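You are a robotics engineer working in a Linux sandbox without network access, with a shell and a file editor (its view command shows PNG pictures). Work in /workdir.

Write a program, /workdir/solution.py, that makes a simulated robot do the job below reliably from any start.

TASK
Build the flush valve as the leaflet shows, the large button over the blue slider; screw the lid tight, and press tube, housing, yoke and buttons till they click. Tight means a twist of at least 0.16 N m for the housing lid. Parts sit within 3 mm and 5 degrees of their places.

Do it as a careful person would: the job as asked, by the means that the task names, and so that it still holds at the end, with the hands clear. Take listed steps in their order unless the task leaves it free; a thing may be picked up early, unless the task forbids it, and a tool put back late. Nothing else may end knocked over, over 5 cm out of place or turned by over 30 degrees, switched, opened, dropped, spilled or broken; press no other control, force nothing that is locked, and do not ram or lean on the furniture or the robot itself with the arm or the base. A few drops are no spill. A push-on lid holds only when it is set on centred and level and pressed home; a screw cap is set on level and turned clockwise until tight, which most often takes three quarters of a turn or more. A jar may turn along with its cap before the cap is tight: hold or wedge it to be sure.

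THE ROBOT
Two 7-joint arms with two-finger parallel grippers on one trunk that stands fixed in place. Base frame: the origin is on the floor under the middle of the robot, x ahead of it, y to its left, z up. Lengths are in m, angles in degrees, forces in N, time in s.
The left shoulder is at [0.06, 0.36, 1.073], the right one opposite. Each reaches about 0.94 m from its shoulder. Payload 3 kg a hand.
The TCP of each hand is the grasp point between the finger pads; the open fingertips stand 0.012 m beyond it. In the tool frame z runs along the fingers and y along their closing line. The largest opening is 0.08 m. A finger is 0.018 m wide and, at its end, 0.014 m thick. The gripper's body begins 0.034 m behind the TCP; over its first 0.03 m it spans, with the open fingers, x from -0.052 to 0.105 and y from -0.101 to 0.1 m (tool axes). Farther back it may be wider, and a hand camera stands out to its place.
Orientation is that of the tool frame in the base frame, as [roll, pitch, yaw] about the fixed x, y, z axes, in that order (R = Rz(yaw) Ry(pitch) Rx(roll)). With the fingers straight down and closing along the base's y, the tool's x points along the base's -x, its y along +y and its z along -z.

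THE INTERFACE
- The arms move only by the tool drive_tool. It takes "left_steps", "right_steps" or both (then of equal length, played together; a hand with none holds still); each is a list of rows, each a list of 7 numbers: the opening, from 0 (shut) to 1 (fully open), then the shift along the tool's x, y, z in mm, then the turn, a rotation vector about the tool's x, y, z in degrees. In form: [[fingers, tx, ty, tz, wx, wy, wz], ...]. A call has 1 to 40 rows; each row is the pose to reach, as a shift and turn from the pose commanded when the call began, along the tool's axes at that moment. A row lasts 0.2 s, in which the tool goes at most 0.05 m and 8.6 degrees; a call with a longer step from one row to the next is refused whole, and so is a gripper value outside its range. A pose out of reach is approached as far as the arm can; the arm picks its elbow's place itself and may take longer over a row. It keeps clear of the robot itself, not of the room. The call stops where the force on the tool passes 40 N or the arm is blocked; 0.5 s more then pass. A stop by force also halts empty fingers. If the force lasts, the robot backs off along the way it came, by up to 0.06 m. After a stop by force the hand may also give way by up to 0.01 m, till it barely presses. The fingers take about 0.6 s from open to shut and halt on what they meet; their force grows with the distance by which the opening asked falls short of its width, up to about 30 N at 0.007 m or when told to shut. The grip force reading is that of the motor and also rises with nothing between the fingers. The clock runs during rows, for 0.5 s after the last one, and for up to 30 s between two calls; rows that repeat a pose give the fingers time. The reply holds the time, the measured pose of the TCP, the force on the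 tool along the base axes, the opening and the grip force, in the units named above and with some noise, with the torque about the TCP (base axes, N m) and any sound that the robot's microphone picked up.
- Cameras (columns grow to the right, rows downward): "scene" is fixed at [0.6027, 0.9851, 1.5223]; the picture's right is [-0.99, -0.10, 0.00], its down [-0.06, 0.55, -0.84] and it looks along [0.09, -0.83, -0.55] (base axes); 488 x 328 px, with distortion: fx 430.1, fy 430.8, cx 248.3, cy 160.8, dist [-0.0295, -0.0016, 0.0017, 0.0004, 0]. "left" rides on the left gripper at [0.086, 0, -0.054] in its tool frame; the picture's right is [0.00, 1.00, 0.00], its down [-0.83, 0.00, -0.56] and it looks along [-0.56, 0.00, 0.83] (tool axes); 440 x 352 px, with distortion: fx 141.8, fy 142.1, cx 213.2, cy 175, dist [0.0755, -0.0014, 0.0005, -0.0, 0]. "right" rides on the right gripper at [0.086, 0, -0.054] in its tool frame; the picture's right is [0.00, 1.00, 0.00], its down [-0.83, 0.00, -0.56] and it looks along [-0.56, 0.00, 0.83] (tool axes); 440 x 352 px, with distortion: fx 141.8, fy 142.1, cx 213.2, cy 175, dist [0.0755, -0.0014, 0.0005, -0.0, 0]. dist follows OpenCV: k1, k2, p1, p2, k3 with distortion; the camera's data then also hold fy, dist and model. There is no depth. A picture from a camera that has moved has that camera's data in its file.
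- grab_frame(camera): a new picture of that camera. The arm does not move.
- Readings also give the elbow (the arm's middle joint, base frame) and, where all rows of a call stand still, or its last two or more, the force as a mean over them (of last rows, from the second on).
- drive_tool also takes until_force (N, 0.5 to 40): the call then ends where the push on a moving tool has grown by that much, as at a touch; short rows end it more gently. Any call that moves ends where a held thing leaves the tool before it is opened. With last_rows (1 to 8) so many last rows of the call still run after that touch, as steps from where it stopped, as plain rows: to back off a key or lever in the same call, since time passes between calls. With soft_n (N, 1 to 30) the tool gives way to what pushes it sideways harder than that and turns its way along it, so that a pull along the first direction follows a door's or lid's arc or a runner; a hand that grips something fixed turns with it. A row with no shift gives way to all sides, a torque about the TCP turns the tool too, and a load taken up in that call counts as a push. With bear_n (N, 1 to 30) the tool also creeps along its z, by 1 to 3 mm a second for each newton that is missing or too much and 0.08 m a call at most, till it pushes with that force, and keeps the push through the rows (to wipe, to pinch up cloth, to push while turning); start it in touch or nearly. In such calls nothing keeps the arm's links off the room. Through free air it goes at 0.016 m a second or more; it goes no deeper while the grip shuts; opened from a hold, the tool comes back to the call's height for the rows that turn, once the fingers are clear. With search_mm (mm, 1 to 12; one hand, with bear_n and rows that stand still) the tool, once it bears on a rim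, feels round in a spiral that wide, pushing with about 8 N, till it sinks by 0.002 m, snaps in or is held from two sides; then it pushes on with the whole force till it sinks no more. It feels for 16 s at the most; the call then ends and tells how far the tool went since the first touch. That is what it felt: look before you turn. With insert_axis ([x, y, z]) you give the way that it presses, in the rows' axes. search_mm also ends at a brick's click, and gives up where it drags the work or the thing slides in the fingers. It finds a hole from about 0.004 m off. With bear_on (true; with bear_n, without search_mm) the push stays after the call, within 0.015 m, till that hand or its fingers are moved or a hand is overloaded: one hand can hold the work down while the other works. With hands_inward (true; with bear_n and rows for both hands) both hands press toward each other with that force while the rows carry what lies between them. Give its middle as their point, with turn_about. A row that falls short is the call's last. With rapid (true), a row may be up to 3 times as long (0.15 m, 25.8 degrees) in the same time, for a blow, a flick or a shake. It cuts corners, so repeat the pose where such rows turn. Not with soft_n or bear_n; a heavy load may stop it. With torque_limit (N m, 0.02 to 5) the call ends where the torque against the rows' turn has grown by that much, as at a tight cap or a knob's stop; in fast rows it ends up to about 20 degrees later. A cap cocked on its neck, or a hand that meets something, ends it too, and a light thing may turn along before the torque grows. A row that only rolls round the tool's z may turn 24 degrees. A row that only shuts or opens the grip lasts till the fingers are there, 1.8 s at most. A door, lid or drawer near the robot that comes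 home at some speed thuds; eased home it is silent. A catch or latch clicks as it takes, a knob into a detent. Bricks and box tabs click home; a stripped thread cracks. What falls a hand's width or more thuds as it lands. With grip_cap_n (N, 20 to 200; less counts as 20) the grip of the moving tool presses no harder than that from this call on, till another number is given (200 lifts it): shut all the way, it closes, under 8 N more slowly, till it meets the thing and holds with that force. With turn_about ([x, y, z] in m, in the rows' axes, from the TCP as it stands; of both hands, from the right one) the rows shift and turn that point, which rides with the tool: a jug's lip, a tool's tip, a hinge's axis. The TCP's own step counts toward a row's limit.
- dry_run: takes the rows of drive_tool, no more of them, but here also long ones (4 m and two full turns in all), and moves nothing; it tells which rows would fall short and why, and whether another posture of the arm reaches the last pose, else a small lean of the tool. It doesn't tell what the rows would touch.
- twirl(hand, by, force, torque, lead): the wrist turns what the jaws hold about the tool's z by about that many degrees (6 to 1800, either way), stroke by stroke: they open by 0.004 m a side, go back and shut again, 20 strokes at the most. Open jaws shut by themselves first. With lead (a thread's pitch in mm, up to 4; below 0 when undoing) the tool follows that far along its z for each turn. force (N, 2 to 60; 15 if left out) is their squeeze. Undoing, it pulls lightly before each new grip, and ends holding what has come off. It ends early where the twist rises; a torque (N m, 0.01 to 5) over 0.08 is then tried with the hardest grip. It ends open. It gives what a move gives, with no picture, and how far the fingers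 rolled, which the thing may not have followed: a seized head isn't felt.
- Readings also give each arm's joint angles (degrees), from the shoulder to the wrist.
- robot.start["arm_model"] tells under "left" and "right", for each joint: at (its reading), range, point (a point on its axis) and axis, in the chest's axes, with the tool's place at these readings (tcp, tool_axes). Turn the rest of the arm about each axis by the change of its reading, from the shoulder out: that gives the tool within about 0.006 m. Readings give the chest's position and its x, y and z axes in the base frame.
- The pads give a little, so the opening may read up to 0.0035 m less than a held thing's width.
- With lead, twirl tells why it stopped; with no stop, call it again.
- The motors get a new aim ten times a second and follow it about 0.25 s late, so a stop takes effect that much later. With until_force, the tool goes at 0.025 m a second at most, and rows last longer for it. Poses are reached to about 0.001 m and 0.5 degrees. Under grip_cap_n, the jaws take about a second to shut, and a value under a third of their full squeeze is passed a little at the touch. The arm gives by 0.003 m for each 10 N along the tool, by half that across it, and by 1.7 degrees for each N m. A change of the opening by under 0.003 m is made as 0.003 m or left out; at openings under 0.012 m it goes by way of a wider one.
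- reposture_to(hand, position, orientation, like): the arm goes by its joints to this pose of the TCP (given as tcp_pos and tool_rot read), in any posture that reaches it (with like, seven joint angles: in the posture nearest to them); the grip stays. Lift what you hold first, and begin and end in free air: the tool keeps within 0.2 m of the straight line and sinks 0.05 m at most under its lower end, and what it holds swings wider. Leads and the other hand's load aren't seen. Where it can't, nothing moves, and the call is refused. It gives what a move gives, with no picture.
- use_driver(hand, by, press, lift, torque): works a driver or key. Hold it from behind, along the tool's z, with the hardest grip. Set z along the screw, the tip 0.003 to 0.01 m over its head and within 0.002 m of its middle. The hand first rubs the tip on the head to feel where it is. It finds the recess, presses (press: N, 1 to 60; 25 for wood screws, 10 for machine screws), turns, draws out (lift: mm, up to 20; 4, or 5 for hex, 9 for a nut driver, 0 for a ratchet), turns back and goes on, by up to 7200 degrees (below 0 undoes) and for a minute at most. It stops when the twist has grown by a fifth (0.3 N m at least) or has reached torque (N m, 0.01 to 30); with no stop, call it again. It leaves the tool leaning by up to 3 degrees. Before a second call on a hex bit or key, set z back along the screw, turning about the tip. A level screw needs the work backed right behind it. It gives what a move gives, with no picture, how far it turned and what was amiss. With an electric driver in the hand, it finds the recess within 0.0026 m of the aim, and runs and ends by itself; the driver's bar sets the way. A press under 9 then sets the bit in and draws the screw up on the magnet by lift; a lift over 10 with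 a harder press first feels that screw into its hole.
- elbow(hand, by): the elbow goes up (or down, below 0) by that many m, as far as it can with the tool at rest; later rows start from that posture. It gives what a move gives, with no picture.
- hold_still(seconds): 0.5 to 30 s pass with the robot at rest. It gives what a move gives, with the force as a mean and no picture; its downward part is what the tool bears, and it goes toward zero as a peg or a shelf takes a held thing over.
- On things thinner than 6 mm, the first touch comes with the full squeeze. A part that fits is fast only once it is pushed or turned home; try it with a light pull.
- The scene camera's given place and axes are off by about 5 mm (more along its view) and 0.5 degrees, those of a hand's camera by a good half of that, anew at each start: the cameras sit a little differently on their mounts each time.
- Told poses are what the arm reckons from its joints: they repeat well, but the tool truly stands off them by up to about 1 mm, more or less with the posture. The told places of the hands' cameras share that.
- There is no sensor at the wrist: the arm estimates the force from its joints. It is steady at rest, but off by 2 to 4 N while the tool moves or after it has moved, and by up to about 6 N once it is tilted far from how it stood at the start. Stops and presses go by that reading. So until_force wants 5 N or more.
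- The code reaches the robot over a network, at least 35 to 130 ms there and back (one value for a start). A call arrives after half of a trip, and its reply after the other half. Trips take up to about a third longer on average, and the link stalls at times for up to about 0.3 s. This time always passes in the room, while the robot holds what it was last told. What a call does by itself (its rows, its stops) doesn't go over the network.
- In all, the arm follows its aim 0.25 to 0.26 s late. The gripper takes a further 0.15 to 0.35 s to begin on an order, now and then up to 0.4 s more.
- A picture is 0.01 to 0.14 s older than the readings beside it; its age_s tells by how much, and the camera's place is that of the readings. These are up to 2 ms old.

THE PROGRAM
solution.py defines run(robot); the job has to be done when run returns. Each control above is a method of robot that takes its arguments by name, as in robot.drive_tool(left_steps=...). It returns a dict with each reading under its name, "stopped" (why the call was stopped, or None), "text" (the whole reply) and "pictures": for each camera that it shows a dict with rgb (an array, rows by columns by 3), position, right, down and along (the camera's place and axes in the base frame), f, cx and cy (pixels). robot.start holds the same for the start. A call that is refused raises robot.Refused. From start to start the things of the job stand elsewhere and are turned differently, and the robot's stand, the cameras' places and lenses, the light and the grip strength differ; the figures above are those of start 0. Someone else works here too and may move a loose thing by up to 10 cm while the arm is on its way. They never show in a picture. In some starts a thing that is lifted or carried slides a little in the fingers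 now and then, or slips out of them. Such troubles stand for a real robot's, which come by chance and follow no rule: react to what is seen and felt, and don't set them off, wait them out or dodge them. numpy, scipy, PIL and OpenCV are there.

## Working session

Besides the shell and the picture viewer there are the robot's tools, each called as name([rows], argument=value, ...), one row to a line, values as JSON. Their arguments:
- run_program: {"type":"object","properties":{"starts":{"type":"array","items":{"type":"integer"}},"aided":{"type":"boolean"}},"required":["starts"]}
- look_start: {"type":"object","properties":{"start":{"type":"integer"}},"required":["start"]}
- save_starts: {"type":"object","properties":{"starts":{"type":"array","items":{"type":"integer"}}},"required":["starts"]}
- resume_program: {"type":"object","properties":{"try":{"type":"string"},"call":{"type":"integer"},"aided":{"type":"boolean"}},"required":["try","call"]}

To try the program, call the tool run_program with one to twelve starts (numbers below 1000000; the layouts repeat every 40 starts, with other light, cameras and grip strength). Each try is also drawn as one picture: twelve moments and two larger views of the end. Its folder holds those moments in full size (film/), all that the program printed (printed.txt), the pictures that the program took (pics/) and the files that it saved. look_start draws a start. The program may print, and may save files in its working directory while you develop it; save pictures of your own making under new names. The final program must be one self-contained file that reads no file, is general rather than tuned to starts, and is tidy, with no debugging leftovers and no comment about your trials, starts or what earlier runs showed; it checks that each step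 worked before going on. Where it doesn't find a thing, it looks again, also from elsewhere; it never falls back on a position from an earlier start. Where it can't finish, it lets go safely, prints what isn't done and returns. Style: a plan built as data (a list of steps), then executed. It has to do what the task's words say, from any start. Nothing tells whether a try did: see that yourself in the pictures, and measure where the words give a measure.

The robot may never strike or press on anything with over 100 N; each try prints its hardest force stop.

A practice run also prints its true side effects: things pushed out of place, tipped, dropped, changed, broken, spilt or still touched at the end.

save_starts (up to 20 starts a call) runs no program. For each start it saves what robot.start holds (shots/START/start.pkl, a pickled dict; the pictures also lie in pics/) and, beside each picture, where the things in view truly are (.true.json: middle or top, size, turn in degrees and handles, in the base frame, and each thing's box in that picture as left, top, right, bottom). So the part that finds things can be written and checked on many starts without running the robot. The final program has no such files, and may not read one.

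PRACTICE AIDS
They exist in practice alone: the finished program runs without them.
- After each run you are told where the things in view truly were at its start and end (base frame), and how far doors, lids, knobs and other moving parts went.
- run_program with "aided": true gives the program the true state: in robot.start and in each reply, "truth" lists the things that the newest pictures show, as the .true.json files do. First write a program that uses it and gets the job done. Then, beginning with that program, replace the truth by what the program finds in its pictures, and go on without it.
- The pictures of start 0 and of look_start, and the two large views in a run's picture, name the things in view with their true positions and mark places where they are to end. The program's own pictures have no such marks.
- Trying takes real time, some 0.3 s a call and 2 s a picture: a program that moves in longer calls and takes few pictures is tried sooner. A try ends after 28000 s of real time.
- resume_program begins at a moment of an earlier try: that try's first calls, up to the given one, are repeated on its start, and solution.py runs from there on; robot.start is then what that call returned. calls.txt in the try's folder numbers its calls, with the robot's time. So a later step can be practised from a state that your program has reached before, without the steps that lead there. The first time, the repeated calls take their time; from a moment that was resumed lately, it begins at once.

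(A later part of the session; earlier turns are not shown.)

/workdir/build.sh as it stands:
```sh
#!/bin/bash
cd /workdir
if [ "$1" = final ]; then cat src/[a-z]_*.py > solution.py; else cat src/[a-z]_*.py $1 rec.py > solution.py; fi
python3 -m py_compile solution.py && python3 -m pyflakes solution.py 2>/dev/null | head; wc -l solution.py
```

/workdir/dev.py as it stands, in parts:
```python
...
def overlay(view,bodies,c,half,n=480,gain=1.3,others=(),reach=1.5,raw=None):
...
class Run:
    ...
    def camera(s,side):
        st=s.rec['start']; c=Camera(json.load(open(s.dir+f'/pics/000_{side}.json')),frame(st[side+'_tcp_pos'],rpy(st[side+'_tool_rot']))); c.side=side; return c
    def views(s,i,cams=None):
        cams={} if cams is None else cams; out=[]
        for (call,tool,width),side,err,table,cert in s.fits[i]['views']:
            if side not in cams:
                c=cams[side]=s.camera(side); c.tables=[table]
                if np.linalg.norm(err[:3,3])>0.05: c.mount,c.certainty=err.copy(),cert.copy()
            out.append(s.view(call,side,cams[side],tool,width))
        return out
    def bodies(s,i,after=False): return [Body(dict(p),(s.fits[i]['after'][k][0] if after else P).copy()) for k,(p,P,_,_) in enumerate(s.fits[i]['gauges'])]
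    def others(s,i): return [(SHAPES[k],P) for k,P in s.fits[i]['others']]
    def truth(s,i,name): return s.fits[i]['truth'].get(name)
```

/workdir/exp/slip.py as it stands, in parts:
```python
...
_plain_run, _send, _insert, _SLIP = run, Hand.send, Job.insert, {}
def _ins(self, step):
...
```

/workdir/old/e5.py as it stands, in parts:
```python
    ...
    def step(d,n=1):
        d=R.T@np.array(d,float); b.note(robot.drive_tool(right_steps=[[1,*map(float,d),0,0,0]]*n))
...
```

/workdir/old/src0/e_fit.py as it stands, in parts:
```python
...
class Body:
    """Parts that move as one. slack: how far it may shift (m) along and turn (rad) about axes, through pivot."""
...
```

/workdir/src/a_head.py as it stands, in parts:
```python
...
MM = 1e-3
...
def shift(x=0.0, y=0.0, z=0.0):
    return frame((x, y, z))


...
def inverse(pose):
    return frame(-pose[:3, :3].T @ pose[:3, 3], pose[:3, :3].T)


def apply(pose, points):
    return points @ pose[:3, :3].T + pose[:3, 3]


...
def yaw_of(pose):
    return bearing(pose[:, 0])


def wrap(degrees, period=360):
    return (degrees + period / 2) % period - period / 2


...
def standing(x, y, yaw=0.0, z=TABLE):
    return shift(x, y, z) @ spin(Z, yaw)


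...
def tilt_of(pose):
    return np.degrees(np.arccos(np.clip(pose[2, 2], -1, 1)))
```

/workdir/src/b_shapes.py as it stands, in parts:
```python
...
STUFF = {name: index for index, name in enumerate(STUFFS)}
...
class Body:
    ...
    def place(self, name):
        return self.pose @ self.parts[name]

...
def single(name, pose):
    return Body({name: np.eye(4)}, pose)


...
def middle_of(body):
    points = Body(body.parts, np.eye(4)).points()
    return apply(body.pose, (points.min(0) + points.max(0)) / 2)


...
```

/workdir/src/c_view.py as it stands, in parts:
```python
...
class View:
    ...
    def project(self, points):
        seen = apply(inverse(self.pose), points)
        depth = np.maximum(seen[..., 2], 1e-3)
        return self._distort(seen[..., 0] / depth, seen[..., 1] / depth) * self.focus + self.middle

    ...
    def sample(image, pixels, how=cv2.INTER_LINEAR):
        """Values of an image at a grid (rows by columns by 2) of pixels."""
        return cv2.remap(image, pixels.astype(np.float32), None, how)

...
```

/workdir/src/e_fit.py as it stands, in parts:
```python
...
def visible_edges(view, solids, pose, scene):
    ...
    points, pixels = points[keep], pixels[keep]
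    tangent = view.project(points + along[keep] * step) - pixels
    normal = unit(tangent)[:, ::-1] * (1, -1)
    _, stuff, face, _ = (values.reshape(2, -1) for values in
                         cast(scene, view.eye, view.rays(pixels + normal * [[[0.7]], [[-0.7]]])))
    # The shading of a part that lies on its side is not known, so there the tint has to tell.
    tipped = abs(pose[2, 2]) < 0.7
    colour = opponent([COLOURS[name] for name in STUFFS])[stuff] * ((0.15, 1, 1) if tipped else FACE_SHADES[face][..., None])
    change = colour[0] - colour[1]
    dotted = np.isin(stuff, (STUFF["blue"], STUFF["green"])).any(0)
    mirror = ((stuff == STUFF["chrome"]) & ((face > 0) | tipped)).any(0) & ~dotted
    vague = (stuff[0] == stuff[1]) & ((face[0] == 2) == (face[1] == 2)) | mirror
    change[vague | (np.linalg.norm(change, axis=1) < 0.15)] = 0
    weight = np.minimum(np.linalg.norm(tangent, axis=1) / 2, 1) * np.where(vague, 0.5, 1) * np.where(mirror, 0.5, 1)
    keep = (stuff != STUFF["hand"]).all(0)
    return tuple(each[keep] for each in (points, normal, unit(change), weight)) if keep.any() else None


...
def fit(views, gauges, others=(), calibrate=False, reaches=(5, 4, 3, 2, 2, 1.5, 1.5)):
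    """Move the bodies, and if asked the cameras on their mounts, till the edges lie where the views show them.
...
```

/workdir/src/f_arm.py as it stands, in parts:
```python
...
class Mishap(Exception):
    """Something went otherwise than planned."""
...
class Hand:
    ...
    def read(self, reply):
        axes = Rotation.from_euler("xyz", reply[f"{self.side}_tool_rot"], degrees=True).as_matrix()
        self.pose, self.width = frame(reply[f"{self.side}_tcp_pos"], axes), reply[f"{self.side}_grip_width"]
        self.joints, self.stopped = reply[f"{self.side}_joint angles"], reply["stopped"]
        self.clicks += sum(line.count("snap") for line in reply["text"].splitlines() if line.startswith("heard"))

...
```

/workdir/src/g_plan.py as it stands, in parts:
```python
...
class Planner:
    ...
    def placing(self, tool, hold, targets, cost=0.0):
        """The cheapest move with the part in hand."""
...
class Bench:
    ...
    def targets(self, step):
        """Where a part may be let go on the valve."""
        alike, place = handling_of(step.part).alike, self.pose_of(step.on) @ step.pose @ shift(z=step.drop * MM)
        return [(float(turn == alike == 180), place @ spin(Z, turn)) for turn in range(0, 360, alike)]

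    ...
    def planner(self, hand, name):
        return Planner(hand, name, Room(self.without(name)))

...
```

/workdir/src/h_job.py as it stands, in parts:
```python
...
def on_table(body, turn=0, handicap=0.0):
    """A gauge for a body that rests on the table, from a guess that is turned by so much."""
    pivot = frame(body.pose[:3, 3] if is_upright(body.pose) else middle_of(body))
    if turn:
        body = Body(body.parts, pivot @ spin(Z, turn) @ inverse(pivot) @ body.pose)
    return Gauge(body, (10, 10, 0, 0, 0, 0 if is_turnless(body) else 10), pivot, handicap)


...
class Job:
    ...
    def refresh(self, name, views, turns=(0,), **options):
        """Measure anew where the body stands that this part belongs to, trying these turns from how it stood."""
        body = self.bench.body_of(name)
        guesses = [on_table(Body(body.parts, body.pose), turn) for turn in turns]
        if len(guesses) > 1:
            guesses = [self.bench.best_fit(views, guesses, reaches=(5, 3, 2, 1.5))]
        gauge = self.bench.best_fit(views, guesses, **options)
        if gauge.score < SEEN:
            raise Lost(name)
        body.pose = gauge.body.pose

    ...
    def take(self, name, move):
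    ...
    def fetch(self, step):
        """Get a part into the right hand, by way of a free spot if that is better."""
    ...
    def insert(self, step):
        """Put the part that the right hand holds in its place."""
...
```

```bash
cd /workdir; sed -n 251,500p src/h_job.py; cat rec.py; cat exp/slip.py; cat dev.py
```

```text
                if len(body.parts) == 1 and other != name and kind_of(other) in HANDLING}
        for other in sorted(gaps, key=gaps.get):
            move = gaps[other] < 0.12 and self.way_aside(other, [single(other, self.bench.pose_of(other))])
            if move:
                return self.carry(other, move)
        raise Lost(name, "cannot be taken where it is")

    def tip(self, name):
        """Tip a fallen part toward upright, at a spot that has room for the leaning hand."""
        part, planner = single(name, self.bench.pose_of(name)), self.bench.planner(self.right, name)
        move, start = planner.tipping(part.pose, self.bench.spots(part, [self.right]))
        if not move:
            raise Lost(name, "cannot be stood up")
        if planner.taking(part.pose, move.hold) > 1:
            first = cheapest(self.bench.move(hand, name, [(0, start)]) for hand in (self.right, self.left))
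            if not first:
                return self.clear_round(name)
            self.carry(name, first)
        self.carry(name, move)
        return self.relocate(name)

    def fetch(self, step):
        """Get a part into the right hand, by way of a free spot if that is better."""
        name = step.part
        for _ in range(6):
            if not is_upright(self.bench.pose_of(name)):
                self.tip(name)
                continue
            if name == "yoke":
                self.face_yoke()
            move = self.bench.move(self.right, name, self.bench.targets(step))
            best = move if move and move.cost < DETOUR else cheapest([move, self.way_aside(name)])
            if not best:
                self.clear_round(name)
            elif best is move:
                return self.take(name, move)
            else:
                self.carry(name, best)
        raise Mishap(f"there is no way to take the {name}")

    def insert(self, step):
        """Put the part that the right hand holds in its place."""
        hand, bench = self.right, self.bench
        move = bench.planner(hand, step.part).placing(hand.pose, hand.load.pose, bench.targets(step))
        if not move:
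            raise Mishap(f"the {step.part} has to be taken anew")

        def goal(height):
            return shift(z=(height - step.drop) * MM) @ move.target @ inverse(hand.load.pose)

        above = shift(z=hand.sag()) @ goal(step.mouth + 5)
        self.travel(hand, above)
        view, valve = hand.look(), on_table(Body(bench.valve.parts, bench.valve.pose))
        self.check_load(hand, view, np.arange(0, hand.sag(), 2 * MM))
        bench.measure([view], [valve])
        if valve.score < SEEN or distance(valve.body.pose, bench.valve.pose) > 3 * MM:
            raise Lost("seat")
        home, hover, hand.clicks = goal(step.drop)[2, 3], goal(step.mouth + 7), 0
        entered = home + min(step.mouth / 2, 7) * MM
        for offset in FEELERS:
            hand.aim(frame(offset) @ hover)
            hand.lower(home - (0 if step.drop else 3 * MM), 7)
            if hand.pose[2, 3] < entered:
                break
            hover = at_height(hover, hand.pose[2, 3] + 3 * MM)
            hand.rise(3 * MM)
        else:
            hand.aim(hover)
            hand.search(8, 4)
            hand.lower(home, 7)
        for force in (step.press, step.press + 8):
            if step.press and hand.pose[2, 3] < entered and not hand.clicks:
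                hand.lower(home - 0.025, force, pace=MM)
        if hand.clicks:
            self.clicked.add(step.part)
        elif hand.pose[2, 3] > (home + 3 * MM if step.press else entered):
            hand.go(at_height(hand.pose, above[2, 3]), pace=0.01)
            raise Lost("seat", f"did not take the {step.part}")
        self.release(hand)

    def verify(self, step):
        """See that the part sits in its place, and count it to the valve."""
        bench, name, valve = self.bench, step.part, self.bench.valve
        bench.attach(name, bench.place_for(step))
        views = self.circle(self.right, *valve.pose[:2, 3], top_of(valve) + 0.03)
        whole = on_table(Body(valve.parts, valve.pose))
        bench.measure(views, [whole], reaches=(5, 4, 3, 2))
        if max(whole.score, whole.support["seat"]) < SEEN:
            raise Lost("seat")
        valve.pose, place = whole.body.pose, valve.parts[name]
        gauge = Gauge(bench.detach(name), (2, 2, 2, 1, 1, 0 if is_round(name) else 3))
        bench.bodies.append(gauge.body)
        bench.measure(views, [on_table(valve), gauge], calibrate=True, reaches=(3, 2, 1.5, 1.5))
        if name not in self.clicked and (gauge.score < SEEN or not bench.in_place(step)):
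            raise Lost(name, "does not sit in its place")
        off = inverse(valve.pose @ place) @ gauge.body.pose
        bench.attach(name, valve.pose @ place @ standing(*off[:2, 3], yaw_of(off), 0))

    # ---- steps

    def survey(self):
        """Find everything on the table, and with that how the cameras sit on the hands."""
        views, bodies = self.sweep(), []
        maps = Survey(views)
        for parts, turns in LAYOUT:
            score, body = next(maps.find(dict(parts), [standing(0, 0, turn - 90) for turn in turns], Room(bodies)), (0, None))
            if score < 0.2:
                raise Mishap(f"the {next(iter(parts))} was not found")
            bodies.append(single("leaflet", body.pose) if "leaflet foot" in parts else body)
        self.bench.bodies = bodies
        self.bench.measure(views, [on_table(body) for body in bodies[1:]], calibrate=True)

    def make_room(self, steps):
        """Set aside the parts that the growing valve would bar the way to."""
        future = copy.deepcopy(self.bench)
        for step in steps:
            near = np.linalg.norm((future.pose_of(step.part) - future.valve.pose)[:2, 3]) < 0.17
            if near and "housing" in future.valve.parts:
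                move = future.move(self.right, step.part, future.targets(step))
                aside = (not move or move.cost > DETOUR) and self.way_aside(step.part, [future.valve])
                if aside:
                    self.carry(step.part, aside)
            future.attach(step.part, future.pose_of(step.on) @ step.pose)

    def install(self, step):
        if not self.bench.in_place(step):
            self.fetch(step)
            self.insert(step)
        self.verify(step)

    def press(self, step):
        """Press a part down with the fingertips, if it has not clicked yet."""
        hand, part = self.right, single(step.part, self.bench.pose_of(step.part))
        if step.part in self.clicked:
            return
        hand.opening, hand.clicks = step.tips * MM, 0
        tool = min((shift(*part.pose[:2, 3], top_of(part) + 0.03) @ pointing_down(yaw_of(part.pose) + turn)
                    for turn in (0, 180)), key=lambda pose: abs(hand.swing(pose)))
        self.travel(self.use(hand), tool)
        hand.lower(top_of(part) - 0.015, 33, pace=MM)
        hand.rise(0.03)
        self.inspect([0])
        if not hand.clicks:
            print(f"No click was heard from the {step.part}.")

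    def stroke(self, by, **options):
        """Take the lid anew and turn it clockwise under a push.

        Tells if the twist stopped that, and how far the valve turned along while the fingers stayed on the lid."""
        hand, valve = self.right, self.bench.valve
        width = 2 * SHAPES["lid"][0].outer[0]
        tool = frame(apply(valve.place("lid"), Z * 20 * MM)) @ pointing_down(0)
        tool = tool @ spin(Z, hand.swing(tool) - by / 2)
        hand.opening = width + 2 * PLAY
        self.travel(self.use(hand), shift(z=0.03) @ tool)
        hand.lower(tool[2, 3], 8, pace=4 * MM)
        hand.grip(0)
        if abs(hand.width - width) > 4 * MM or hand.pose[2, 3] > tool[2, 3] + 3 * MM:
            hand.grip(width + 2 * PLAY)
            hand.rise(0.04)
            raise Lost("seat")
        hand.send([np.zeros(6)] * 3, bear_n=PUSH, bear_on=True)
        hand.roll(by, bear_n=PUSH, **options)
        stopped, sunk = bool(hand.stopped), (by / 2 - hand.swing(hand.pose)) / 360 * PITCH
        held = hand.pose[2, 3] > tool[2, 3] - sunk - 6 * MM
        hand.grip(width + 2 * PLAY)
        hand.rise(0.03)
        lowest = valve.parts["housing"] @ shift(z=SHAPES["housing"][0].z[1])
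        valve.parts["lid"] = at_height(lowest, max(lowest[2, 3], valve.parts["lid"][2, 3] - sunk))
        before = yaw_of(valve.pose)
        self.inspect(range(0, -min(by + 10, 160), -14))
        return stopped, held * wrap(before - yaw_of(valve.pose))

    def tighten(self):
        """Pressed down with PUSH the valve holds on the table up to about 0.24 N m: once it turns along, the lid is tight."""
        for _ in range(9):
            snug, spun = self.stroke(250, pace=8, torque_limit=0.18)
            if (snug or spun > 20) and self.stroke(50, pace=4)[1] > 28:
                return
        raise Mishap("the lid did not get tight")

    def finish(self):
        for hand in self.hands:
            self.park(hand)

    def attempt(self, action, *details):
        """Carry out a step; after a mishap look for what is missing, empty the hands and begin the step again."""
        lost = []
        for _ in range(8):
            try:
                while lost:
                    self.relocate(lost[-1])
                    lost.pop()
                self.unload()
                getattr(self, action)(*details)
                return True
            except Mishap as mishap:
                print(f"{action}: {mishap}")
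                if isinstance(mishap, Lost) and mishap.part not in lost:
                    lost.append(mishap.part)
        return False


FITTINGS = [
    Fitting("seal", "seat", (0, 34), mouth=9),
    Fitting("tube", "seal", (0, 4), mouth=11, press=26),
    Fitting("float", "tube", (0, 18), mouth=78, drop=18),
    Fitting("housing", "seat", (0, 34), mouth=100, press=30, tips=36),
    Fitting("lid", "housing", (0, 87), mouth=13),
    Fitting("post #1", "housing", (-40.8, 30), mouth=14.5),
    Fitting("post #2", "housing", (40.8, 30), mouth=14.5),
    Fitting("blue slider", "housing", (-40.8, 44.5), mouth=65.5, drop=11),
    Fitting("green slider", "housing", (40.8, 44.5), mouth=65.5, drop=11),
    Fitting("yoke", "housing", (0, 102.5), mouth=7.5, press=25, tips=22),
    Fitting("large button", "yoke", (-12.3, 16.5), mouth=8.3, press=20),
    Fitting("small button", "yoke", (17.8, 16.5), mouth=8.3, press=20),
]
PLAN = [("survey",), ("make_room", FITTINGS), ("inspect",)]
for fitting in FITTINGS:
    PLAN += [("install", fitting)] + [("press", fitting)] * bool(fitting.press) + [("tighten",)] * (fitting.part == "lid")


def run(robot):
    job = Job(robot)
    for index, step in enumerate(PLAN):
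        if not job.attempt(*step):
            print("Not done:", ", ".join(" ".join([action, *(each.part for each in details if isinstance(each, Fitting))])
                                         for action, *details in PLAN[index:]))
            break
    job.attempt("finish")


# ================= development recorder (never part of the final program)
import pickle as _pk, traceback as _tb, time as _time
_LOG = open("trace.txt", "w"); _REC = {"calls": [], "fits": []}; _N = [0]; _TRUTH = {}; _LAST = {}; _JOB = []
def _log(*a): print(*a, file=_LOG, flush=True)
_NAMES={'valve seat':'seat','valve seal':'seal','ring float':'float','guide post':'post','level slider':'slider','lift tube':'tube','valve housing':'housing','housing lid':'lid','button yoke':'yoke','large push button':'large button','small push button':'small button','post stand':'stand'}
def _r(v, k=1): return np.round(np.asarray(v, float), k).tolist()
def _tname(n): return "slider" if "slider" in n else kind_of(n)
def _centre(n, P): return apply(P, Z * SHAPES[kind_of(n)][-1].z[1] / 2)
def _err(n, P):
    ts = _TRUTH.get(_tname(n))
    if not ts: return ""
    c = _centre(n, P); t = min(ts, key=lambda t: np.linalg.norm(c - t["centre"]))
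    return f"err{_r((c - t['centre']) * 1000)} yaw{wrap(yaw_of(P) - t['yaw']):.0f} tilt{t['tilt']}"
def _watch():
    if not _JOB: return
    known = [(n, b.place(n)) for b in _JOB[0].bench.bodies + [h.carried() for h in _JOB[0].hands if h.load] for n in b.parts]
    for k, ts in _TRUTH.items():
        for t in ts:
            ds = [np.linalg.norm(_centre(n, P) - t["centre"]) for n, P in known if _tname(n) == k]
            key = (k, tuple(np.round(t["centre"], 2)))
            if ds and min(ds) > 0.008 and key not in _LAST: _LAST[key] = 1; _log(f"!!TRUTH #{_N[0]} {k} is {min(ds)*1000:.0f} mm off, at {t['centre']} yaw {t['yaw']} tilt {t['tilt']}")
class _Robot:
    def __init__(s, robot):
        s.r = robot; s.start = robot.start; s.Refused = robot.Refused
        _REC["start"] = {k: v for k, v in robot.start.items() if k != "pictures"}
    def __getattr__(s, name):
        def call(**kw):
            _N[0] += 1
            rep = getattr(s.r, name)(**kw)
            _REC["calls"].append((name, kw, {k: v for k, v in rep.items() if k != "pictures"}))
            if name == "grab_frame":
                _TRUTH.clear()
                for t in rep.get("truth") or []: _TRUTH.setdefault(_NAMES.get(t["name"]), []).append(t)
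                for p in rep["pictures"].values(): p["call"] = _N[0]
                _watch()
            elif name != "dry_run":
                h = kw.get("hand") or ("left" if "left_steps" in kw else "right"); rows = kw.get(h + "_steps", [[0]])
                heard = [l for l in rep["text"].split("\n") if l.startswith("heard") or "went since" in l]
                o = {k: v for k, v in kw.items() if not k.endswith("_steps") and k != "insert_axis"}; q = rep[h+'_joint angles']
                st = (rep['stopped'] or '').replace("stopped in row", "S").replace("(right hand): ", "").replace("the force on the tool changed by as much as", "touch")[:60]
                _log(f"   #{_N[0]} t{rep['clock']:.0f} {h[0]} n{len(rows)} {o or ''} p{_r(rep[h+'_tcp_pos'],4)} F{rep[h+'_wrist_force']} Tz{rep[h+'_wrist_torque'][2]} w{rep[h+'_grip_width']} q{q[1]:.0f},{q[2]:.0f},{q[4]:.0f},{q[5]:.0f},{q[6]:.0f} {heard or ''} {st}")
            return rep
        return call
_view_init = View.__init__
def _vi(self, picture, camera, tool, width, load=()):
    _view_init(self, picture, camera, tool, width, load); self.meta = (picture["call"], tool, width)
View.__init__ = _vi
_fit = fit
def _tell(views, g, b, k, extra=""):
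    names = list(g.body.parts); n = names[-1]; P = g.body.place(n); d = inverse(b) @ g.body.pose
    _log(f"  fit{k} v{views[-1].meta[0]}x{len(views)} {names[0]}{'..' + n if len(names) > 1 else ''} at{_r(P[:3,3],4)} {yaw_of(P):.1f} t{tilt_of(P):.0f} moved{_r((g.body.pose - b)[:3,3]*1000)}{_r(turn_of(d))} sc{g.score:.2f} {_err(n, P)} {extra}")
def fit(views, gauges, others=(), **kw):
    before = [g.body.pose.copy() for g in gauges]
    rec = dict(views=[(v.meta, v.camera.side, v.camera.mount.copy(), v.camera.table, v.camera.certainty) for v in views], kw=kw,
               gauges=[(dict(g.body.parts), g.body.pose.copy(), g.slack, g.pivot.copy()) for g in gauges],
               others=[([k for k, s in SHAPES.items() if s is so][0], p) for so, p in others], truth={k: list(v) for k, v in _TRUTH.items()})
    _fit(views, gauges, others, **kw)
    rec["after"] = [(g.body.pose.copy(), g.score) for g in gauges]; _REC["fits"].append(rec)
    for g, b in zip(gauges, before) if not _QUIET else (): _tell(views, g, b, len(_REC["fits"]) - 1)
    if kw.get("calibrate"): c = views[-1].camera; e = inverse(c.mount0) @ c.mount; _log("  cam", _r(e[:3, 3] * 1000), _r(turn_of(e), 2))
_QUIET = []
_best = Bench.best_fit
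def _bf(self, views, gauges, **kw):
    if len(gauges) < 2: return _best(self, views, gauges, **kw)
    _QUIET.append(1); n = len(_REC["fits"]); before = [g.body.pose.copy() for g in gauges]
    try: g = _best(self, views, gauges, **kw)
    finally: _QUIET.pop()
    k = [id(x) for x in gauges].index(id(g))
    if not (len(gauges) % 8 == 0 and "reaches" in kw and len(views) > 3): _tell(views, g, before[k], n + k, f"best{k} of{[int(100*x.score) for x in gauges]}")
    return g
Bench.best_fit = _bf
def _wrap(name):
    f = getattr(Job, name)
    def g(self, *a, **k):
        d = [x.part if isinstance(x, Fitting) else x if isinstance(x, str) else f"{x.hand.side} cost {x.cost:.1f} lean {tilt_of(self.bench.pose_of(a[0]) @ inverse(x.hold) @ spin(Y,180)):.0f}" if isinstance(x, Move) else "" for x in a]
        _log(f"{name.upper()} {' '.join(d)} cpu{_time.process_time():.0f}")
        try: return f(self, *a, **k)
        except Mishap as e:
            if not getattr(e, "told", 0): _log("!!MISHAP", e); e.told = 1
            raise
    setattr(Job, name, g)
for _n in [n for n in "survey inspect make_room tighten stroke take set_down insert verify face_yoke relocate seek tip clear_round settle finish press".split() if hasattr(Job, n)]: _wrap(_n)
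_dc = divider_contrast
def divider_contrast(views, pose):
    c = _dc(views, pose); _log(f"  divider {c:.2f} {_err('yoke', pose)}"); return c
_hand_init = Hand.__init__
def _hi(self, robot, side): _hand_init(self, robot, side); self.camera.side = side; self.camera.mount0 = self.camera.mount.copy()
Hand.__init__ = _hi
_job_init = Job.__init__
def _ji(self, robot): _job_init(self, robot); _JOB.append(self)
Job.__init__ = _ji
_run = run
def run(robot):
    try: _run(_Robot(robot))
    except Exception: _log("!!CRASH", _tb.format_exc()); print(_tb.format_exc()[-600:])
    finally: _pk.dump(_REC, open("rec.pkl", "wb"))


# dev: let chosen parts slip out of the fingers on their way to the valve
_plain_run, _send, _insert, _SLIP = run, Hand.send, Job.insert, {}
def _ins(self, step):
    if _SLIP.pop(step.part, None):
        hand = self.right
        move = self.bench.planner(hand, step.part).placing(hand.pose, hand.load.pose, self.bench.targets(step))
        goal = shift(z=(step.mouth + 12 - step.drop) * MM) @ move.target @ inverse(hand.load.pose)
        up = at_height(hand.pose, max(goal[2, 3], hand.pose[2, 3]) + 0.02)
        share = _SLIP["rng"].uniform(0.1, 0.55)
        mid = frame(share * (goal - up)[:3, 3] * (1, 1, 0)) @ up
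        self.travel(hand, mid)
        _log("!!INJECT", step.part, _r(mid[:3, 3], 3))
        hand.robot.drive_tool(right_steps=[[(hand.width + 0.008) / 0.08, 0, 0, 0, 0, 0, 0]] * 3)
        hand.opening = 0
        hand.send([np.zeros(6)] * 6)
    return _insert(self, step)
Job.insert = _ins
def run(robot):
    rng = np.random.default_rng(int(robot.start["pictures"]["scene"]["rgb"].sum()))
    _SLIP.update({FITTINGS[k].part: 1 for k in rng.permutation(12)[:4]}); print("slips", list(_SLIP)); _SLIP["rng"] = rng
    _plain_run(robot)
import glob, json, pickle, os
from PIL import Image
for _f in sorted(glob.glob('/workdir/src/[a-z]_*.py')):
    exec(compile(open(_f).read(),_f,'exec'))
from tools import tile, L, virt, project
def rpy(r): return Rotation.from_euler("xyz",r,degrees=True).as_matrix()
def overlay(view,bodies,c,half,n=480,gain=1.3,others=(),reach=1.5,raw=None):
    s=6; im=cv2.resize(np.clip(view.rgb*gain,0,255).astype(np.uint8),None,fx=s,fy=s,interpolation=cv2.INTER_CUBIC)
    scene=[i for b in bodies for i in b.scene()]+list(others)
    for b in bodies:
        for solids,pose in b.scene():
            e=visible_edges(view,solids,pose,scene+[view.hand])
            if e is None or not len(e[0]): continue
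            off,clear=seek_edges(view,e[0],e[1],e[2],reach)
            for u,nn,o,cl,ch in zip(view.project(e[0]),e[1],off,clear,e[2]):
                col=(255,0,0) if cl<0.2 else (0,255,0) if ch.any() else (0,200,255)
                q=lambda u:(int((u[0]+.5)*s*4-2),int((u[1]+.5)*s*4-2))
                if cl>=0.2: cv2.line(im,q(u),q(u+nn*o),(255,0,255),1,cv2.LINE_AA,2)
                cv2.circle(im,q(u),4,col,-1,cv2.LINE_AA,2)
    P=view.pose
    return virt(dict(rgb=im,position=P[:3,3],right=P[:3,0],down=P[:3,1],along=P[:3,2],dist=view.dist,f=view.focus[0]*s,fy=view.focus[1]*s,cx=(view.middle[0]+.5)*s-.5,cy=(view.middle[1]+.5)*s-.5),c,half,n)
class Run:
    def __init__(s,name):
        s.dir=f'/workdir/runs/{name}'; s.rec=L(s.dir+'/rec.pkl'); s.fits=s.rec['fits']; s.calls=s.rec['calls']
    def view(s,call,side,cam,tool=None,width=None,load=()):
        files=sorted((f for f in glob.glob(s.dir+'/pics/*.png') if '/000_' not in f),key=lambda f:int(os.path.basename(f).split('_')[0]))
        f=files[[i+1 for i,c in enumerate(s.calls) if c[0]=='grab_frame'].index(call)]
        pic=json.load(open(f[:-3]+'json')); pic['rgb']=np.array(Image.open(f).convert('RGB'))
        assert np.linalg.norm(np.array(pic['position'])-apply(tool,np.array([.086,0,-.054])))<0.012,(f,call)
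        v=View(pic,cam,tool,width,load); v.call=call; return v
    def camera(s,side):
        st=s.rec['start']; c=Camera(json.load(open(s.dir+f'/pics/000_{side}.json')),frame(st[side+'_tcp_pos'],rpy(st[side+'_tool_rot']))); c.side=side; return c
    def views(s,i,cams=None):
        cams={} if cams is None else cams; out=[]
        for (call,tool,width),side,err,table,cert in s.fits[i]['views']:
            if side not in cams:
                c=cams[side]=s.camera(side); c.tables=[table]
                if np.linalg.norm(err[:3,3])>0.05: c.mount,c.certainty=err.copy(),cert.copy()
            out.append(s.view(call,side,cams[side],tool,width))
        return out
    def bodies(s,i,after=False): return [Body(dict(p),(s.fits[i]['after'][k][0] if after else P).copy()) for k,(p,P,_,_) in enumerate(s.fits[i]['gauges'])]
    def others(s,i): return [(SHAPES[k],P) for k,P in s.fits[i]['others']]
    def truth(s,i,name): return s.fits[i]['truth'].get(name)
```

```bash
cd /workdir; cat t11.py; grep -n -E "fit(69[0-9]|70[0-9]|71[0-9]) " runs/026_start53/trace.txt | cut -c1-220; grep -E "MISHAP|TRUTH" runs/026_start5*/trace.txt | cut -c1-200
```

```text
from dev import *
r=Run('026_start53'); ims=[]
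for i in (697,698,700,703,706,708):
    v=r.views(i)[0]; b=r.bodies(i,True); t=r.truth(i,'large button')[0]
    tb=single('large button',standing(*t['centre'][:2],t['yaw']))
    ims.append(np.vstack([np.array(overlay(v,x,middle_of(tb),0.035,n=200,others=r.others(i))) for x in (b,[tb],[])])); print(i,r.fits[i]['after'][0][1])
Image.fromarray(np.hstack(ims)).save('tmp/a.png')
541:  fit694 v449x1 seat..green slider at[0.7361, -0.0214, 0.8185] -117.9 t0 moved[0.5, -0.4, 0.0][0.0, 0.0, -0.1] sc0.60 err[38.1, 70.6, 0.3] yaw0 tilt0 
552:  fit695 v461x3 seat..yoke at[0.7159, -0.0564, 0.8765] 61.9 t0 moved[-0.3, 0.6, 0.0][0.0, 0.0, -0.1] sc0.70 err[-1.1, -0.4, -0.1] yaw-0 tilt0 
553:  fit696 v461x3 seat..green slider at[0.7354, -0.0206, 0.8185] -118.1 t0 moved[-0.0, -0.1, 0.0][0.0, 0.0, -0.1] sc0.75 err[-0.6, -0.6, 0.3] yaw-0 tilt0 
554:  fit696 v461x3 yoke at[0.7161, -0.0562, 0.8755] 62.0 t0 moved[0.2, 0.2, -1.0][-0.3, 0.3, 0.1] sc0.76 err[-0.9, -0.1, -1.1] yaw-0 tilt0 
559:  fit698 v463x1 large button at[0.7851, -0.1188, 0.74] 0.2 t0 moved[3.3, -0.1, 0.0][0.0, 0.0, 0.3] sc0.56 err[3.1, 0.2, -0.0] yaw90 tilt0 best1 of[45, 55]
560:  fit699 v463x1 large button at[0.7851, -0.119, 0.74] 0.4 t0 moved[-0.0, -0.1, 0.0][0.0, 0.0, 0.3] sc0.55 err[3.1, 0.0, -0.0] yaw90 tilt0 
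564:  fit701 v465x1 large button at[0.784, -0.1193, 0.74] 91.3 t0 moved[-1.1, -0.3, 0.0][0.0, 0.0, 0.8] sc0.61 err[2.0, -0.3, -0.0] yaw-179 tilt0 best1 of[57, 60]
565:  fit702 v465x1 large button at[0.784, -0.1193, 0.74] 91.6 t0 moved[0.0, 0.0, 0.0][0.0, 0.0, 0.4] sc0.61 err[2.0, -0.3, -0.0] yaw-178 tilt0 
569:  fit703 v467x1 large button at[0.784, -0.1189, 0.74] 92.0 t0 moved[-0.0, 0.4, 0.0][0.0, 0.0, 0.3] sc0.61 err[2.0, 0.1, -0.0] yaw-178 tilt0 best0 of[61, 48]
570:  fit705 v467x1 large button at[0.7841, -0.1188, 0.74] 91.9 t0 moved[0.1, 0.1, 0.0][0.0, 0.0, -0.1] sc0.59 err[2.1, 0.2, -0.0] yaw-178 tilt0 
572:  fit706 v469x1 large button at[0.7834, -0.1184, 0.74] 90.1 t0 moved[-0.6, 0.5, 0.0][0.0, 0.0, -1.7] sc0.66 err[1.4, 0.6, -0.0] yaw-180 tilt0 best0 of[66, 32]
573:  fit708 v469x1 large button at[0.781, -0.1184, 0.74] 90.5 t0 moved[-2.5, -0.0, 0.0][0.0, 0.0, 0.3] sc0.73 err[-1.0, 0.6, -0.0] yaw-180 tilt0 
577:  fit709 v473x1 large button at[0.7814, -0.1184, 0.7395] 91.0 t1 moved[0.5, 0.0, -0.5][-1.4, -0.0, -0.0] sc0.40 err[-0.8, 0.6, -0.6] yaw-179 tilt0 
581:  fit710 v476x1 large button at[0.7106, -0.0664, 0.9137] 61.8 t0 moved[0.1, -0.1, 0.2][-0.4, -0.0, -0.0] sc0.76 err[-0.5, 0.7, -0.4] yaw-179 tilt1 best0 of[76, 37, 24, 32]
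582:  fit714 v476x1 seat..yoke at[0.7166, -0.0556, 0.8765] 63.4 t0 moved[0.5, 0.6, 0.0][0.0, 0.0, 1.5] sc0.58 err[-0.4, 0.4, -0.1] yaw1 tilt0 
592:  fit715 v487x3 seat..large button at[0.7096, -0.0672, 0.893] 62.1 t0 moved[-0.7, -0.1, 0.0][0.0, 0.0, 0.1] sc0.67 err[-0.4, -0.2, -0.1] yaw-179 tilt0 
593:  fit716 v487x3 seat..yoke at[0.7153, -0.0563, 0.8765] 62.1 t0 moved[-0.0, 0.0, 0.0][0.0, 0.0, 0.0] sc0.70 err[-0.7, -0.3, -0.1] yaw0 tilt0 
594:  fit716 v487x3 large button at[0.7097, -0.0666, 0.8923] 62.9 t0 moved[0.1, 0.6, -0.7][-0.4, 0.0, 0.8] sc0.71 err[-0.4, 0.4, -0.8] yaw-178 tilt0 
599:  fit717 v489x1 small button at[0.8014, -0.2415, 0.74] -67.2 t0 moved[0.1, 1.2, 0.0][0.0, 0.0, -0.3] sc0.85 err[-0.6, 1.5, -0.0] yaw-0 tilt0 best0 of[85, 49]
600:  fit719 v489x1 small button at[0.8014, -0.2415, 0.74] -67.2 t0 moved[0.0, -0.0, 0.0][0.0, 0.0, -0.0] sc0.85 err[-0.6, 1.5, -0.0] yaw-0 tilt0 
runs/026_start53/trace.txt:!!MISHAP the housing has slipped out of the fingers
runs/026_start53/trace.txt:!!MISHAP the yoke has to be taken anew
runs/026_start53/trace.txt:!!MISHAP the large button has moved
runs/026_start53/trace.txt:!!MISHAP the large button has moved
runs/026_start53/trace.txt:!!MISHAP the small button has slipped out of the fingers
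runs/026_start53/trace.txt:!!TRUTH #501 small button is 19 mm off, at [0.787, -0.201, 0.749] yaw -40.0 tilt 0
runs/026_start57/trace.txt:!!TRUTH #467 small button is 92 mm off, at [0.577, -0.375, 0.749] yaw -92.0 tilt 0
runs/026_start57/trace.txt:!!MISHAP the small button is not where it was
runs/026_start58/trace.txt:!!TRUTH #30 seat is 61 mm off, at [0.671, -0.036, 0.761] yaw -114.0 tilt 0
runs/026_start58/trace.txt:!!MISHAP the seat is not where it was
```

```bash
cd /workdir; cat > t11.py <<'E'
from dev import *
r=Run('026_start53'); ims=[]
for i in (697,703,706):
    v=r.views(i)[0]; b=r.bodies(i,True); t=r.truth(i,'large button')[0]
    tb=single('large button',standing(*t['centre'][:2],t['yaw']))
    ims.append(np.vstack([np.array(overlay(v,x,middle_of(tb),0.035,n=330,others=r.others(i),gain=1)) for x in ([tb],[])])); print(i,r.fits[i]['after'][0][1])
    for p in ((6,0,17.9),(0,9,17.7),(0,30,0)):
        px=v.project(apply(tb.pose,np.array([p])*MM)); print(v.sample(v.rgb,px[None])[0,0].round(), v.sample(v.colours,px[None])[0,0].round(2))
    print(v.camera.table)
Image.fromarray(np.hstack(ims)).save('tmp/a.png')
E
python3 t11.py
```

```text
697 0.45077062814249685
[ 74.  86. 108.] [ 1.02 -0.48  1.51]
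[197. 193. 181.] [ 2.08 -0.54  1.39]
[75. 65. 47.] [ 0.67 -0.01  0.  ]
[115.18242   97.838196  71.528   ]
703 0.6102028200656475
[ 75.  88. 112.] [ 1.05 -0.5   1.61]
[178. 175. 164.] [ 1.89 -0.49  1.26]
[78. 68. 49.] [ 0.7  -0.02  0.01]
[115.18242   97.838196  71.528   ]
706 0.6636859856253656
[46. 62. 87.] [ 0.76 -0.46  1.39]
[92. 93. 86.] [ 1.   -0.3   0.67]
[55. 46. 32.] [ 0.48  0.01 -0.04]
[115.18242   97.838196  71.528   ]
```

View /workdir/tmp/a.png

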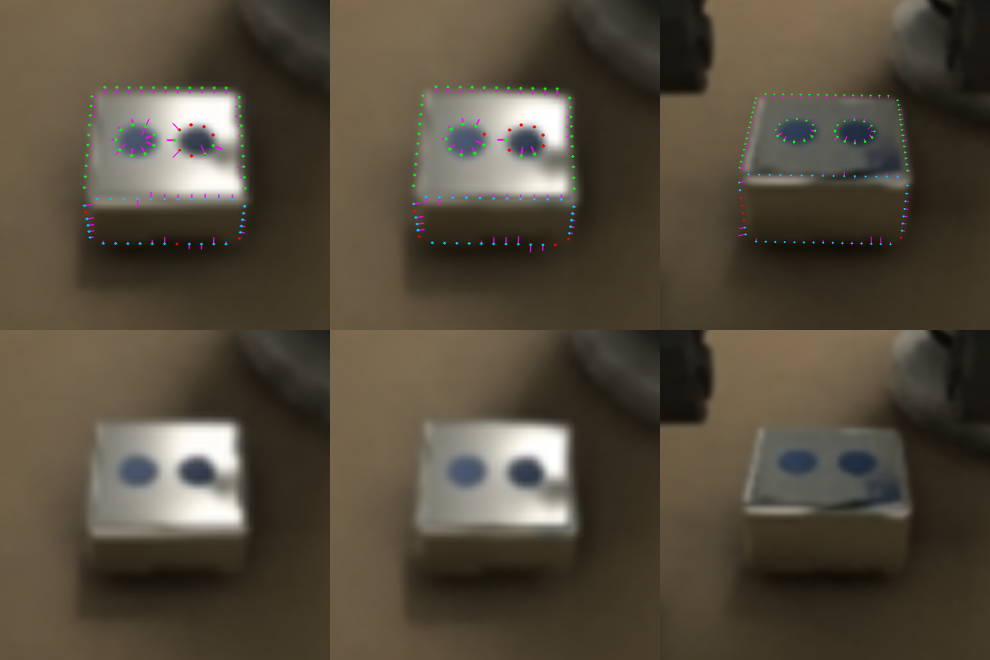

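```bash
cd /workdir; python3 - <<'E'
import re
p='src/e_fit.py'; s=open(p).read()
old='''    change = colour[0] - colour[1]
    dotted = np.isin(stuff, (STUFF["blue"], STUFF["green"])).any(0)
    mirror = ((stuff == STUFF["chrome"]) & ((face > 0) | tipped)).any(0) & ~dotted
'''
new='''    # Chrome may glare, which leaves a button's dots darker than its top but hardly more coloured.
    chrome, dotted = stuff == STUFF["chrome"], np.isin(stuff, (STUFF["blue"], STUFF["green"])).any(0)
    colour[..., 0] += chrome & dotted & (face == 0)
    change, mirror = colour[0] - colour[1], (chrome & ((face > 0) | tipped)).any(0) & ~dotted
'''
assert old in s; open(p,'w').write(s.replace(old,new))
p='src/h_job.py'; s=open(p).read()
old='''        """Get a part into the right hand, by way of a free spot if that is better."""'''
new='''        """Get a part into the right hand, by way of a free spot if that is better; the target that it is held for."""'''
assert old in s; s=s.replace(old,new)
old='''                return self.take(name, move)
'''
new='''                self.take(name, move)
                return move.target
'''
assert old in s; s=s.replace(old,new)
old='''    def insert(self, step):
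        """Put the part that the right hand holds in its place."""
        hand, bench = self.right, self.bench
        move = bench.planner(hand, step.part).placing(hand.pose, hand.load.pose, bench.targets(step))
        if not move:
            raise Mishap(f"the {step.part} has to be taken anew")

        def goal(height):
            return shift(z=(height - step.drop) * MM) @ move.target @ inverse(hand.load.pose)
'''
new='''    def insert(self, step, target):
        """Put the part that the right hand holds in its place."""
        hand, bench = self.right, self.bench

        def goal(height):
            return shift(z=(height - step.drop) * MM) @ target @ inverse(hand.load.pose)
'''
assert old in s; s=s.replace(old,new)
old='''            self.fetch(step)
            self.insert(step)
'''
new='''            self.insert(step, self.fetch(step))
'''
assert old in s; s=s.replace(old,new)
old='''        guesses = [on_table(Body(body.parts, body.pose), turn) for turn in turns]
'''
new='''        guesses = [on_table(Body(body.parts, body.pose), turn, 0.1 * (turn == 90)) for turn in turns]
'''
assert old in s; s=s.replace(old,new)
open(p,'w').write(s)
p='exp/slip.py'; s=open(p).read()
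s=s.replace("def _ins(self, step):","def _ins(self, step, target):").replace("        move = self.bench.planner(hand, step.part).placing(hand.pose, hand.load.pose, self.bench.targets(step))\n","").replace("move.target","target").replace("return _insert(self, step)","return _insert(self, step, target)")
open(p,'w').write(s)
E
cat > t11.py <<'E'
from dev import *
import sys
# replay every single-view button fit of the runs
for d in sorted(glob.glob('runs/02[0-9]_*')):
    try: r=Run(os.path.basename(d))
    except Exception: continue
    out=[]
    for i,f in enumerate(r.fits):
        if len(f['views'])!=1 or len(f['gauges'])!=1: continue
        parts,P,slack,pivot=f['gauges'][0]
        n=list(parts)[0]
        if 'button' not in n or abs(slack[0]-0.01)>1e-6 or not r.truth(i,n): continue
        t=r.truth(i,n)[0]
        if t['tilt']>3 or tilt_of(P)>3: continue
        try: v=r.views(i)
        except Exception: continue
        g=on_table(Body(dict(parts),P.copy())); fit(v,[g],r.others(i),**f['kw'])
        a=f['after'][0]
        e=lambda P: np.linalg.norm(P[:2,3]-t['centre'][:2])*1000
        if e(P)>15: continue
        out.append(f"{n[0]}{'x' if abs(wrap(yaw_of(P)-t['yaw'],180))>45 else ''} {a[1]:.2f}>{g.score:.2f} {e(a[0]):.1f}>{e(g.body.pose):.1f}")
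    if out: print(d[5:],' | '.join(out))
E
python3 t11.py
```

```text
022_start54 l 0.78>0.89 0.5>2.2 | lx 0.35>0.36 2.4>2.8 | l 0.76>0.89 0.5>2.2 | l 0.62>0.85 1.0>2.4 | lx 0.36>0.33 2.7>1.2 | l 0.66>0.83 1.1>2.4 | s 0.87>0.89 0.9>0.8 | sx 0.45>0.44 0.2>1.0 | s 0.84>0.87 1.0>0.8 | s 0.87>0.90 0.5>1.6 | sx 0.46>0.47 0.3>1.7 | s 0.84>0.89 0.5>1.6
022_start55 s 0.79>0.71 1.8>2.6 | sx 0.43>0.34 2.0>0.2 | s 0.74>0.67 1.8>2.6 | s 0.86>0.79 2.0>3.2 | sx 0.48>0.46 2.1>5.5 | s 0.79>0.83 1.9>3.3 | l 0.76>0.85 2.2>0.4 | lx 0.29>0.27 1.4>2.8 | l 0.77>0.76 2.4>0.5 | l 0.78>0.54 2.5>2.2 | lx 0.33>0.36 2.0>2.5 | l 0.76>0.57 2.5>2.2 | s 0.87>0.91 2.2>1.2 | sx 0.36>0.26 1.9>0.4 | s 0.87>0.87 2.2>1.2 | s 0.84>0.48 1.4>3.7 | sx 0.49>0.31 1.9>2.8 | s 0.80>0.56 1.3>3.9
022_start59 l 0.71>0.87 2.0>4.2 | lx 0.28>0.33 2.8>3.4 | l 0.67>0.87 2.0>4.3 | l 0.58>0.78 2.0>4.0 | lx 0.42>0.32 4.0>1.9 | l 0.58>0.78 2.0>4.1 | s 0.88>0.88 1.2>4.6 | sx 0.48>0.42 1.4>6.0 | s 0.88>0.86 1.1>4.6 | s 0.89>0.68 1.3>3.3 | sx 0.43>0.25 1.3>3.8 | s 0.90>0.72 1.3>3.3
022_start60 l 0.92>0.91 0.5>5.0 | lx 0.28>0.40 0.9>2.1 | l 0.92>0.91 0.5>5.0 | l 0.86>0.91 0.4>4.5 | lx 0.38>0.32 2.2>3.7 | l 0.80>0.91 0.4>4.5 | s 0.90>0.91 0.7>5.3 | sx 0.55>0.32 0.9>7.7 | s 0.91>0.90 0.7>5.3 | s 0.87>0.90 0.8>5.0 | sx 0.46>0.27 0.8>1.5 | s 0.86>0.92 0.8>5.0
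023_start1 l 0.75>0.84 0.4>5.1 | lx 0.22>0.31 2.1>3.0 | l 0.74>0.79 0.4>5.1 | l 0.71>0.53 0.2>5.7 | lx 0.36>0.33 2.4>3.6 | l 0.73>0.52 0.3>6.1 | s 0.87>0.87 1.0>4.4 | sx 0.57>0.29 0.7>2.8 | s 0.87>0.87 1.0>4.4 | s 0.91>0.72 1.2>4.9 | sx 0.53>0.27 1.0>0.2 | s 0.90>0.70 1.2>4.8
023_start2 l 0.88>0.84 2.4>2.3 | lx 0.44>0.47 3.7>2.9 | l 0.88>0.84 2.4>2.4 | l 0.79>0.70 2.2>2.7 | lx 0.21>0.39 2.0>3.5 | l 0.79>0.73 2.2>2.7 | s 0.90>0.91 2.0>1.1 | sx 0.49>0.49 2.2>1.1 | s 0.90>0.90 2.0>1.1
023_start3 l 0.92>0.95 1.7>1.4 | lx 0.22>0.32 1.5>3.8 | l 0.92>0.94 1.7>1.4 | l 0.83>0.84 1.3>1.0 | lx 0.28>0.28 3.2>1.4 | l 0.82>0.84 1.4>1.0 | s 0.92>0.93 2.1>2.7 | sx 0.57>0.57 1.5>1.8 | s 0.92>0.86 2.1>2.8 | s 0.93>0.82 1.3>2.8 | sx 0.51>0.56 1.0>2.1 | s 0.88>0.81 1.2>2.8
024_start0 l 0.67>0.84 2.2>1.9 | lx 0.42>0.35 3.6>3.6 | l 0.65>0.81 2.2>2.0 | l 0.50>0.88 2.7>1.6 | lx 0.60>0.49 4.6>4.5 | lx 0.59>0.48 4.6>4.5 | s 0.87>0.85 1.8>1.8 | sx 0.46>0.43 2.0>1.8 | s 0.87>0.85 1.8>1.8 | s 0.89>0.90 1.6>1.6 | sx 0.61>0.62 1.9>1.8 | s 0.89>0.90 1.7>1.6
025_start0 s 0.88>0.88 1.8>1.7 | sx 0.34>0.39 1.1>1.1 | s 0.82>0.88 1.8>1.7 | s 0.77>0.89 2.0>1.9 | sx 0.27>0.35 1.4>1.5 | s 0.75>0.85 2.0>1.9 | s 0.79>0.79 1.4>1.2 | sx 0.38>0.38 1.7>1.6 | s 0.80>0.76 1.4>1.2 | s 0.86>0.87 1.5>1.4 | sx 0.51>0.51 1.6>1.1 | s 0.85>0.85 1.5>1.4
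025_start1 s 0.86>0.86 0.8>0.8 | sx 0.47>0.46 0.9>0.9 | s 0.86>0.86 0.7>0.8 | s 0.88>0.88 0.9>0.9 | sx 0.44>0.42 1.1>1.1 | s 0.88>0.88 0.9>0.9
025_start3 s 0.84>0.81 0.0>0.2 | sx 0.45>0.43 0.1>0.2 | s 0.82>0.82 0.1>0.2 | s 0.95>0.95 0.2>0.3 | sx 0.56>0.54 0.4>0.4 | s 0.95>0.95 0.2>0.3 | s 0.89>0.89 0.4>0.4 | sx 0.36>0.34 0.5>0.4 | s 0.89>0.89 0.4>0.4 | s 0.85>0.83 0.5>0.4 | sx 0.58>0.52 1.1>0.8 | s 0.84>0.78 0.5>0.4
026_start53 l 0.45>0.52 1.8>1.6 | lx 0.56>0.41 3.1>3.2 | lx 0.55>0.41 3.1>3.2 | lx 0.58>0.37 3.2>3.3 | l 0.61>0.59 2.0>1.5 | l 0.61>0.58 2.0>1.5 | l 0.61>0.58 2.0>1.4 | lx 0.49>0.39 2.9>3.3 | l 0.59>0.59 2.1>1.4 | l 0.66>0.86 1.6>0.7 | lx 0.33>0.35 3.1>3.0 | l 0.73>0.89 1.2>0.7 | s 0.85>0.87 1.7>1.6 | sx 0.50>0.50 1.0>0.9 | s 0.85>0.87 1.6>1.6 | s 0.88>0.88 1.3>1.3 | sx 0.39>0.41 0.8>0.9 | s 0.88>0.88 1.3>1.3 | s 0.86>0.87 0.5>0.5 | sx 0.53>0.53 0.9>0.8 | s 0.86>0.86 0.5>0.5 | s 0.89>0.89 0.6>0.6 | sx 0.35>0.35 0.3>0.4 | s 0.91>0.89 0.6>0.6
026_start56 l 0.81>0.89 0.9>0.8 | lx 0.25>0.27 2.9>3.0 | l 0.80>0.85 0.8>0.8 | l 0.89>0.88 1.0>1.1 | lx 0.29>0.32 2.4>0.6 | l 0.89>0.89 1.0>1.1 | s 0.90>0.90 0.7>0.6 | sx 0.36>0.35 0.7>0.6 | s 0.90>0.90 0.7>0.7 | s 0.76>0.89 1.3>1.3 | sx 0.37>0.39 0.9>0.8 | s 0.78>0.87 1.3>1.3
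026_start57 l 0.88>0.94 1.5>0.8 | lx 0.31>0.45 2.8>3.0 | l 0.89>0.93 1.5>0.9 | l 0.81>0.84 2.0>0.3 | lx 0.35>0.33 3.4>3.9 | l 0.82>0.84 2.0>0.2 | s 0.93>0.92 0.3>0.2 | sx 0.52>0.49 0.3>0.4 | s 0.93>0.92 0.3>0.2 | s 0.90>0.90 0.8>0.7 | sx 0.47>0.47 0.3>0.3 | s 0.90>0.90 0.8>0.7 | s 0.91>0.90 0.6>0.6 | sx 0.46>0.46 0.3>0.4 | s 0.90>0.90 0.6>0.6
026_start58 l 0.73>0.94 0.9>0.6 | lx 0.32>0.33 1.6>1.6 | l 0.67>0.91 1.0>0.6 | l 0.83>0.92 0.5>0.4 | lx 0.35>0.35 1.4>1.4 | l 0.82>0.92 0.4>0.4 | s 0.89>0.89 1.3>1.3 | sx 0.31>0.30 0.2>0.2 | s 0.88>0.89 1.3>1.2 | s 0.93>0.93 1.0>1.0 | sx 0.37>0.41 0.4>0.5 | s 0.93>0.93 1.0>1.0 | s 0.92>0.92 0.8>0.8 | sx 0.47>0.56 0.4>0.6 | s 0.90>0.89 0.8>0.7 | s 0.91>0.90 0.6>0.5 | sx 0.44>0.42 0.5>0.5 | s 0.90>0.91 0.6>0.5
```

```bash
cd /workdir; ./build.sh exp/slip.py
```

```text
1621 solution.py
```

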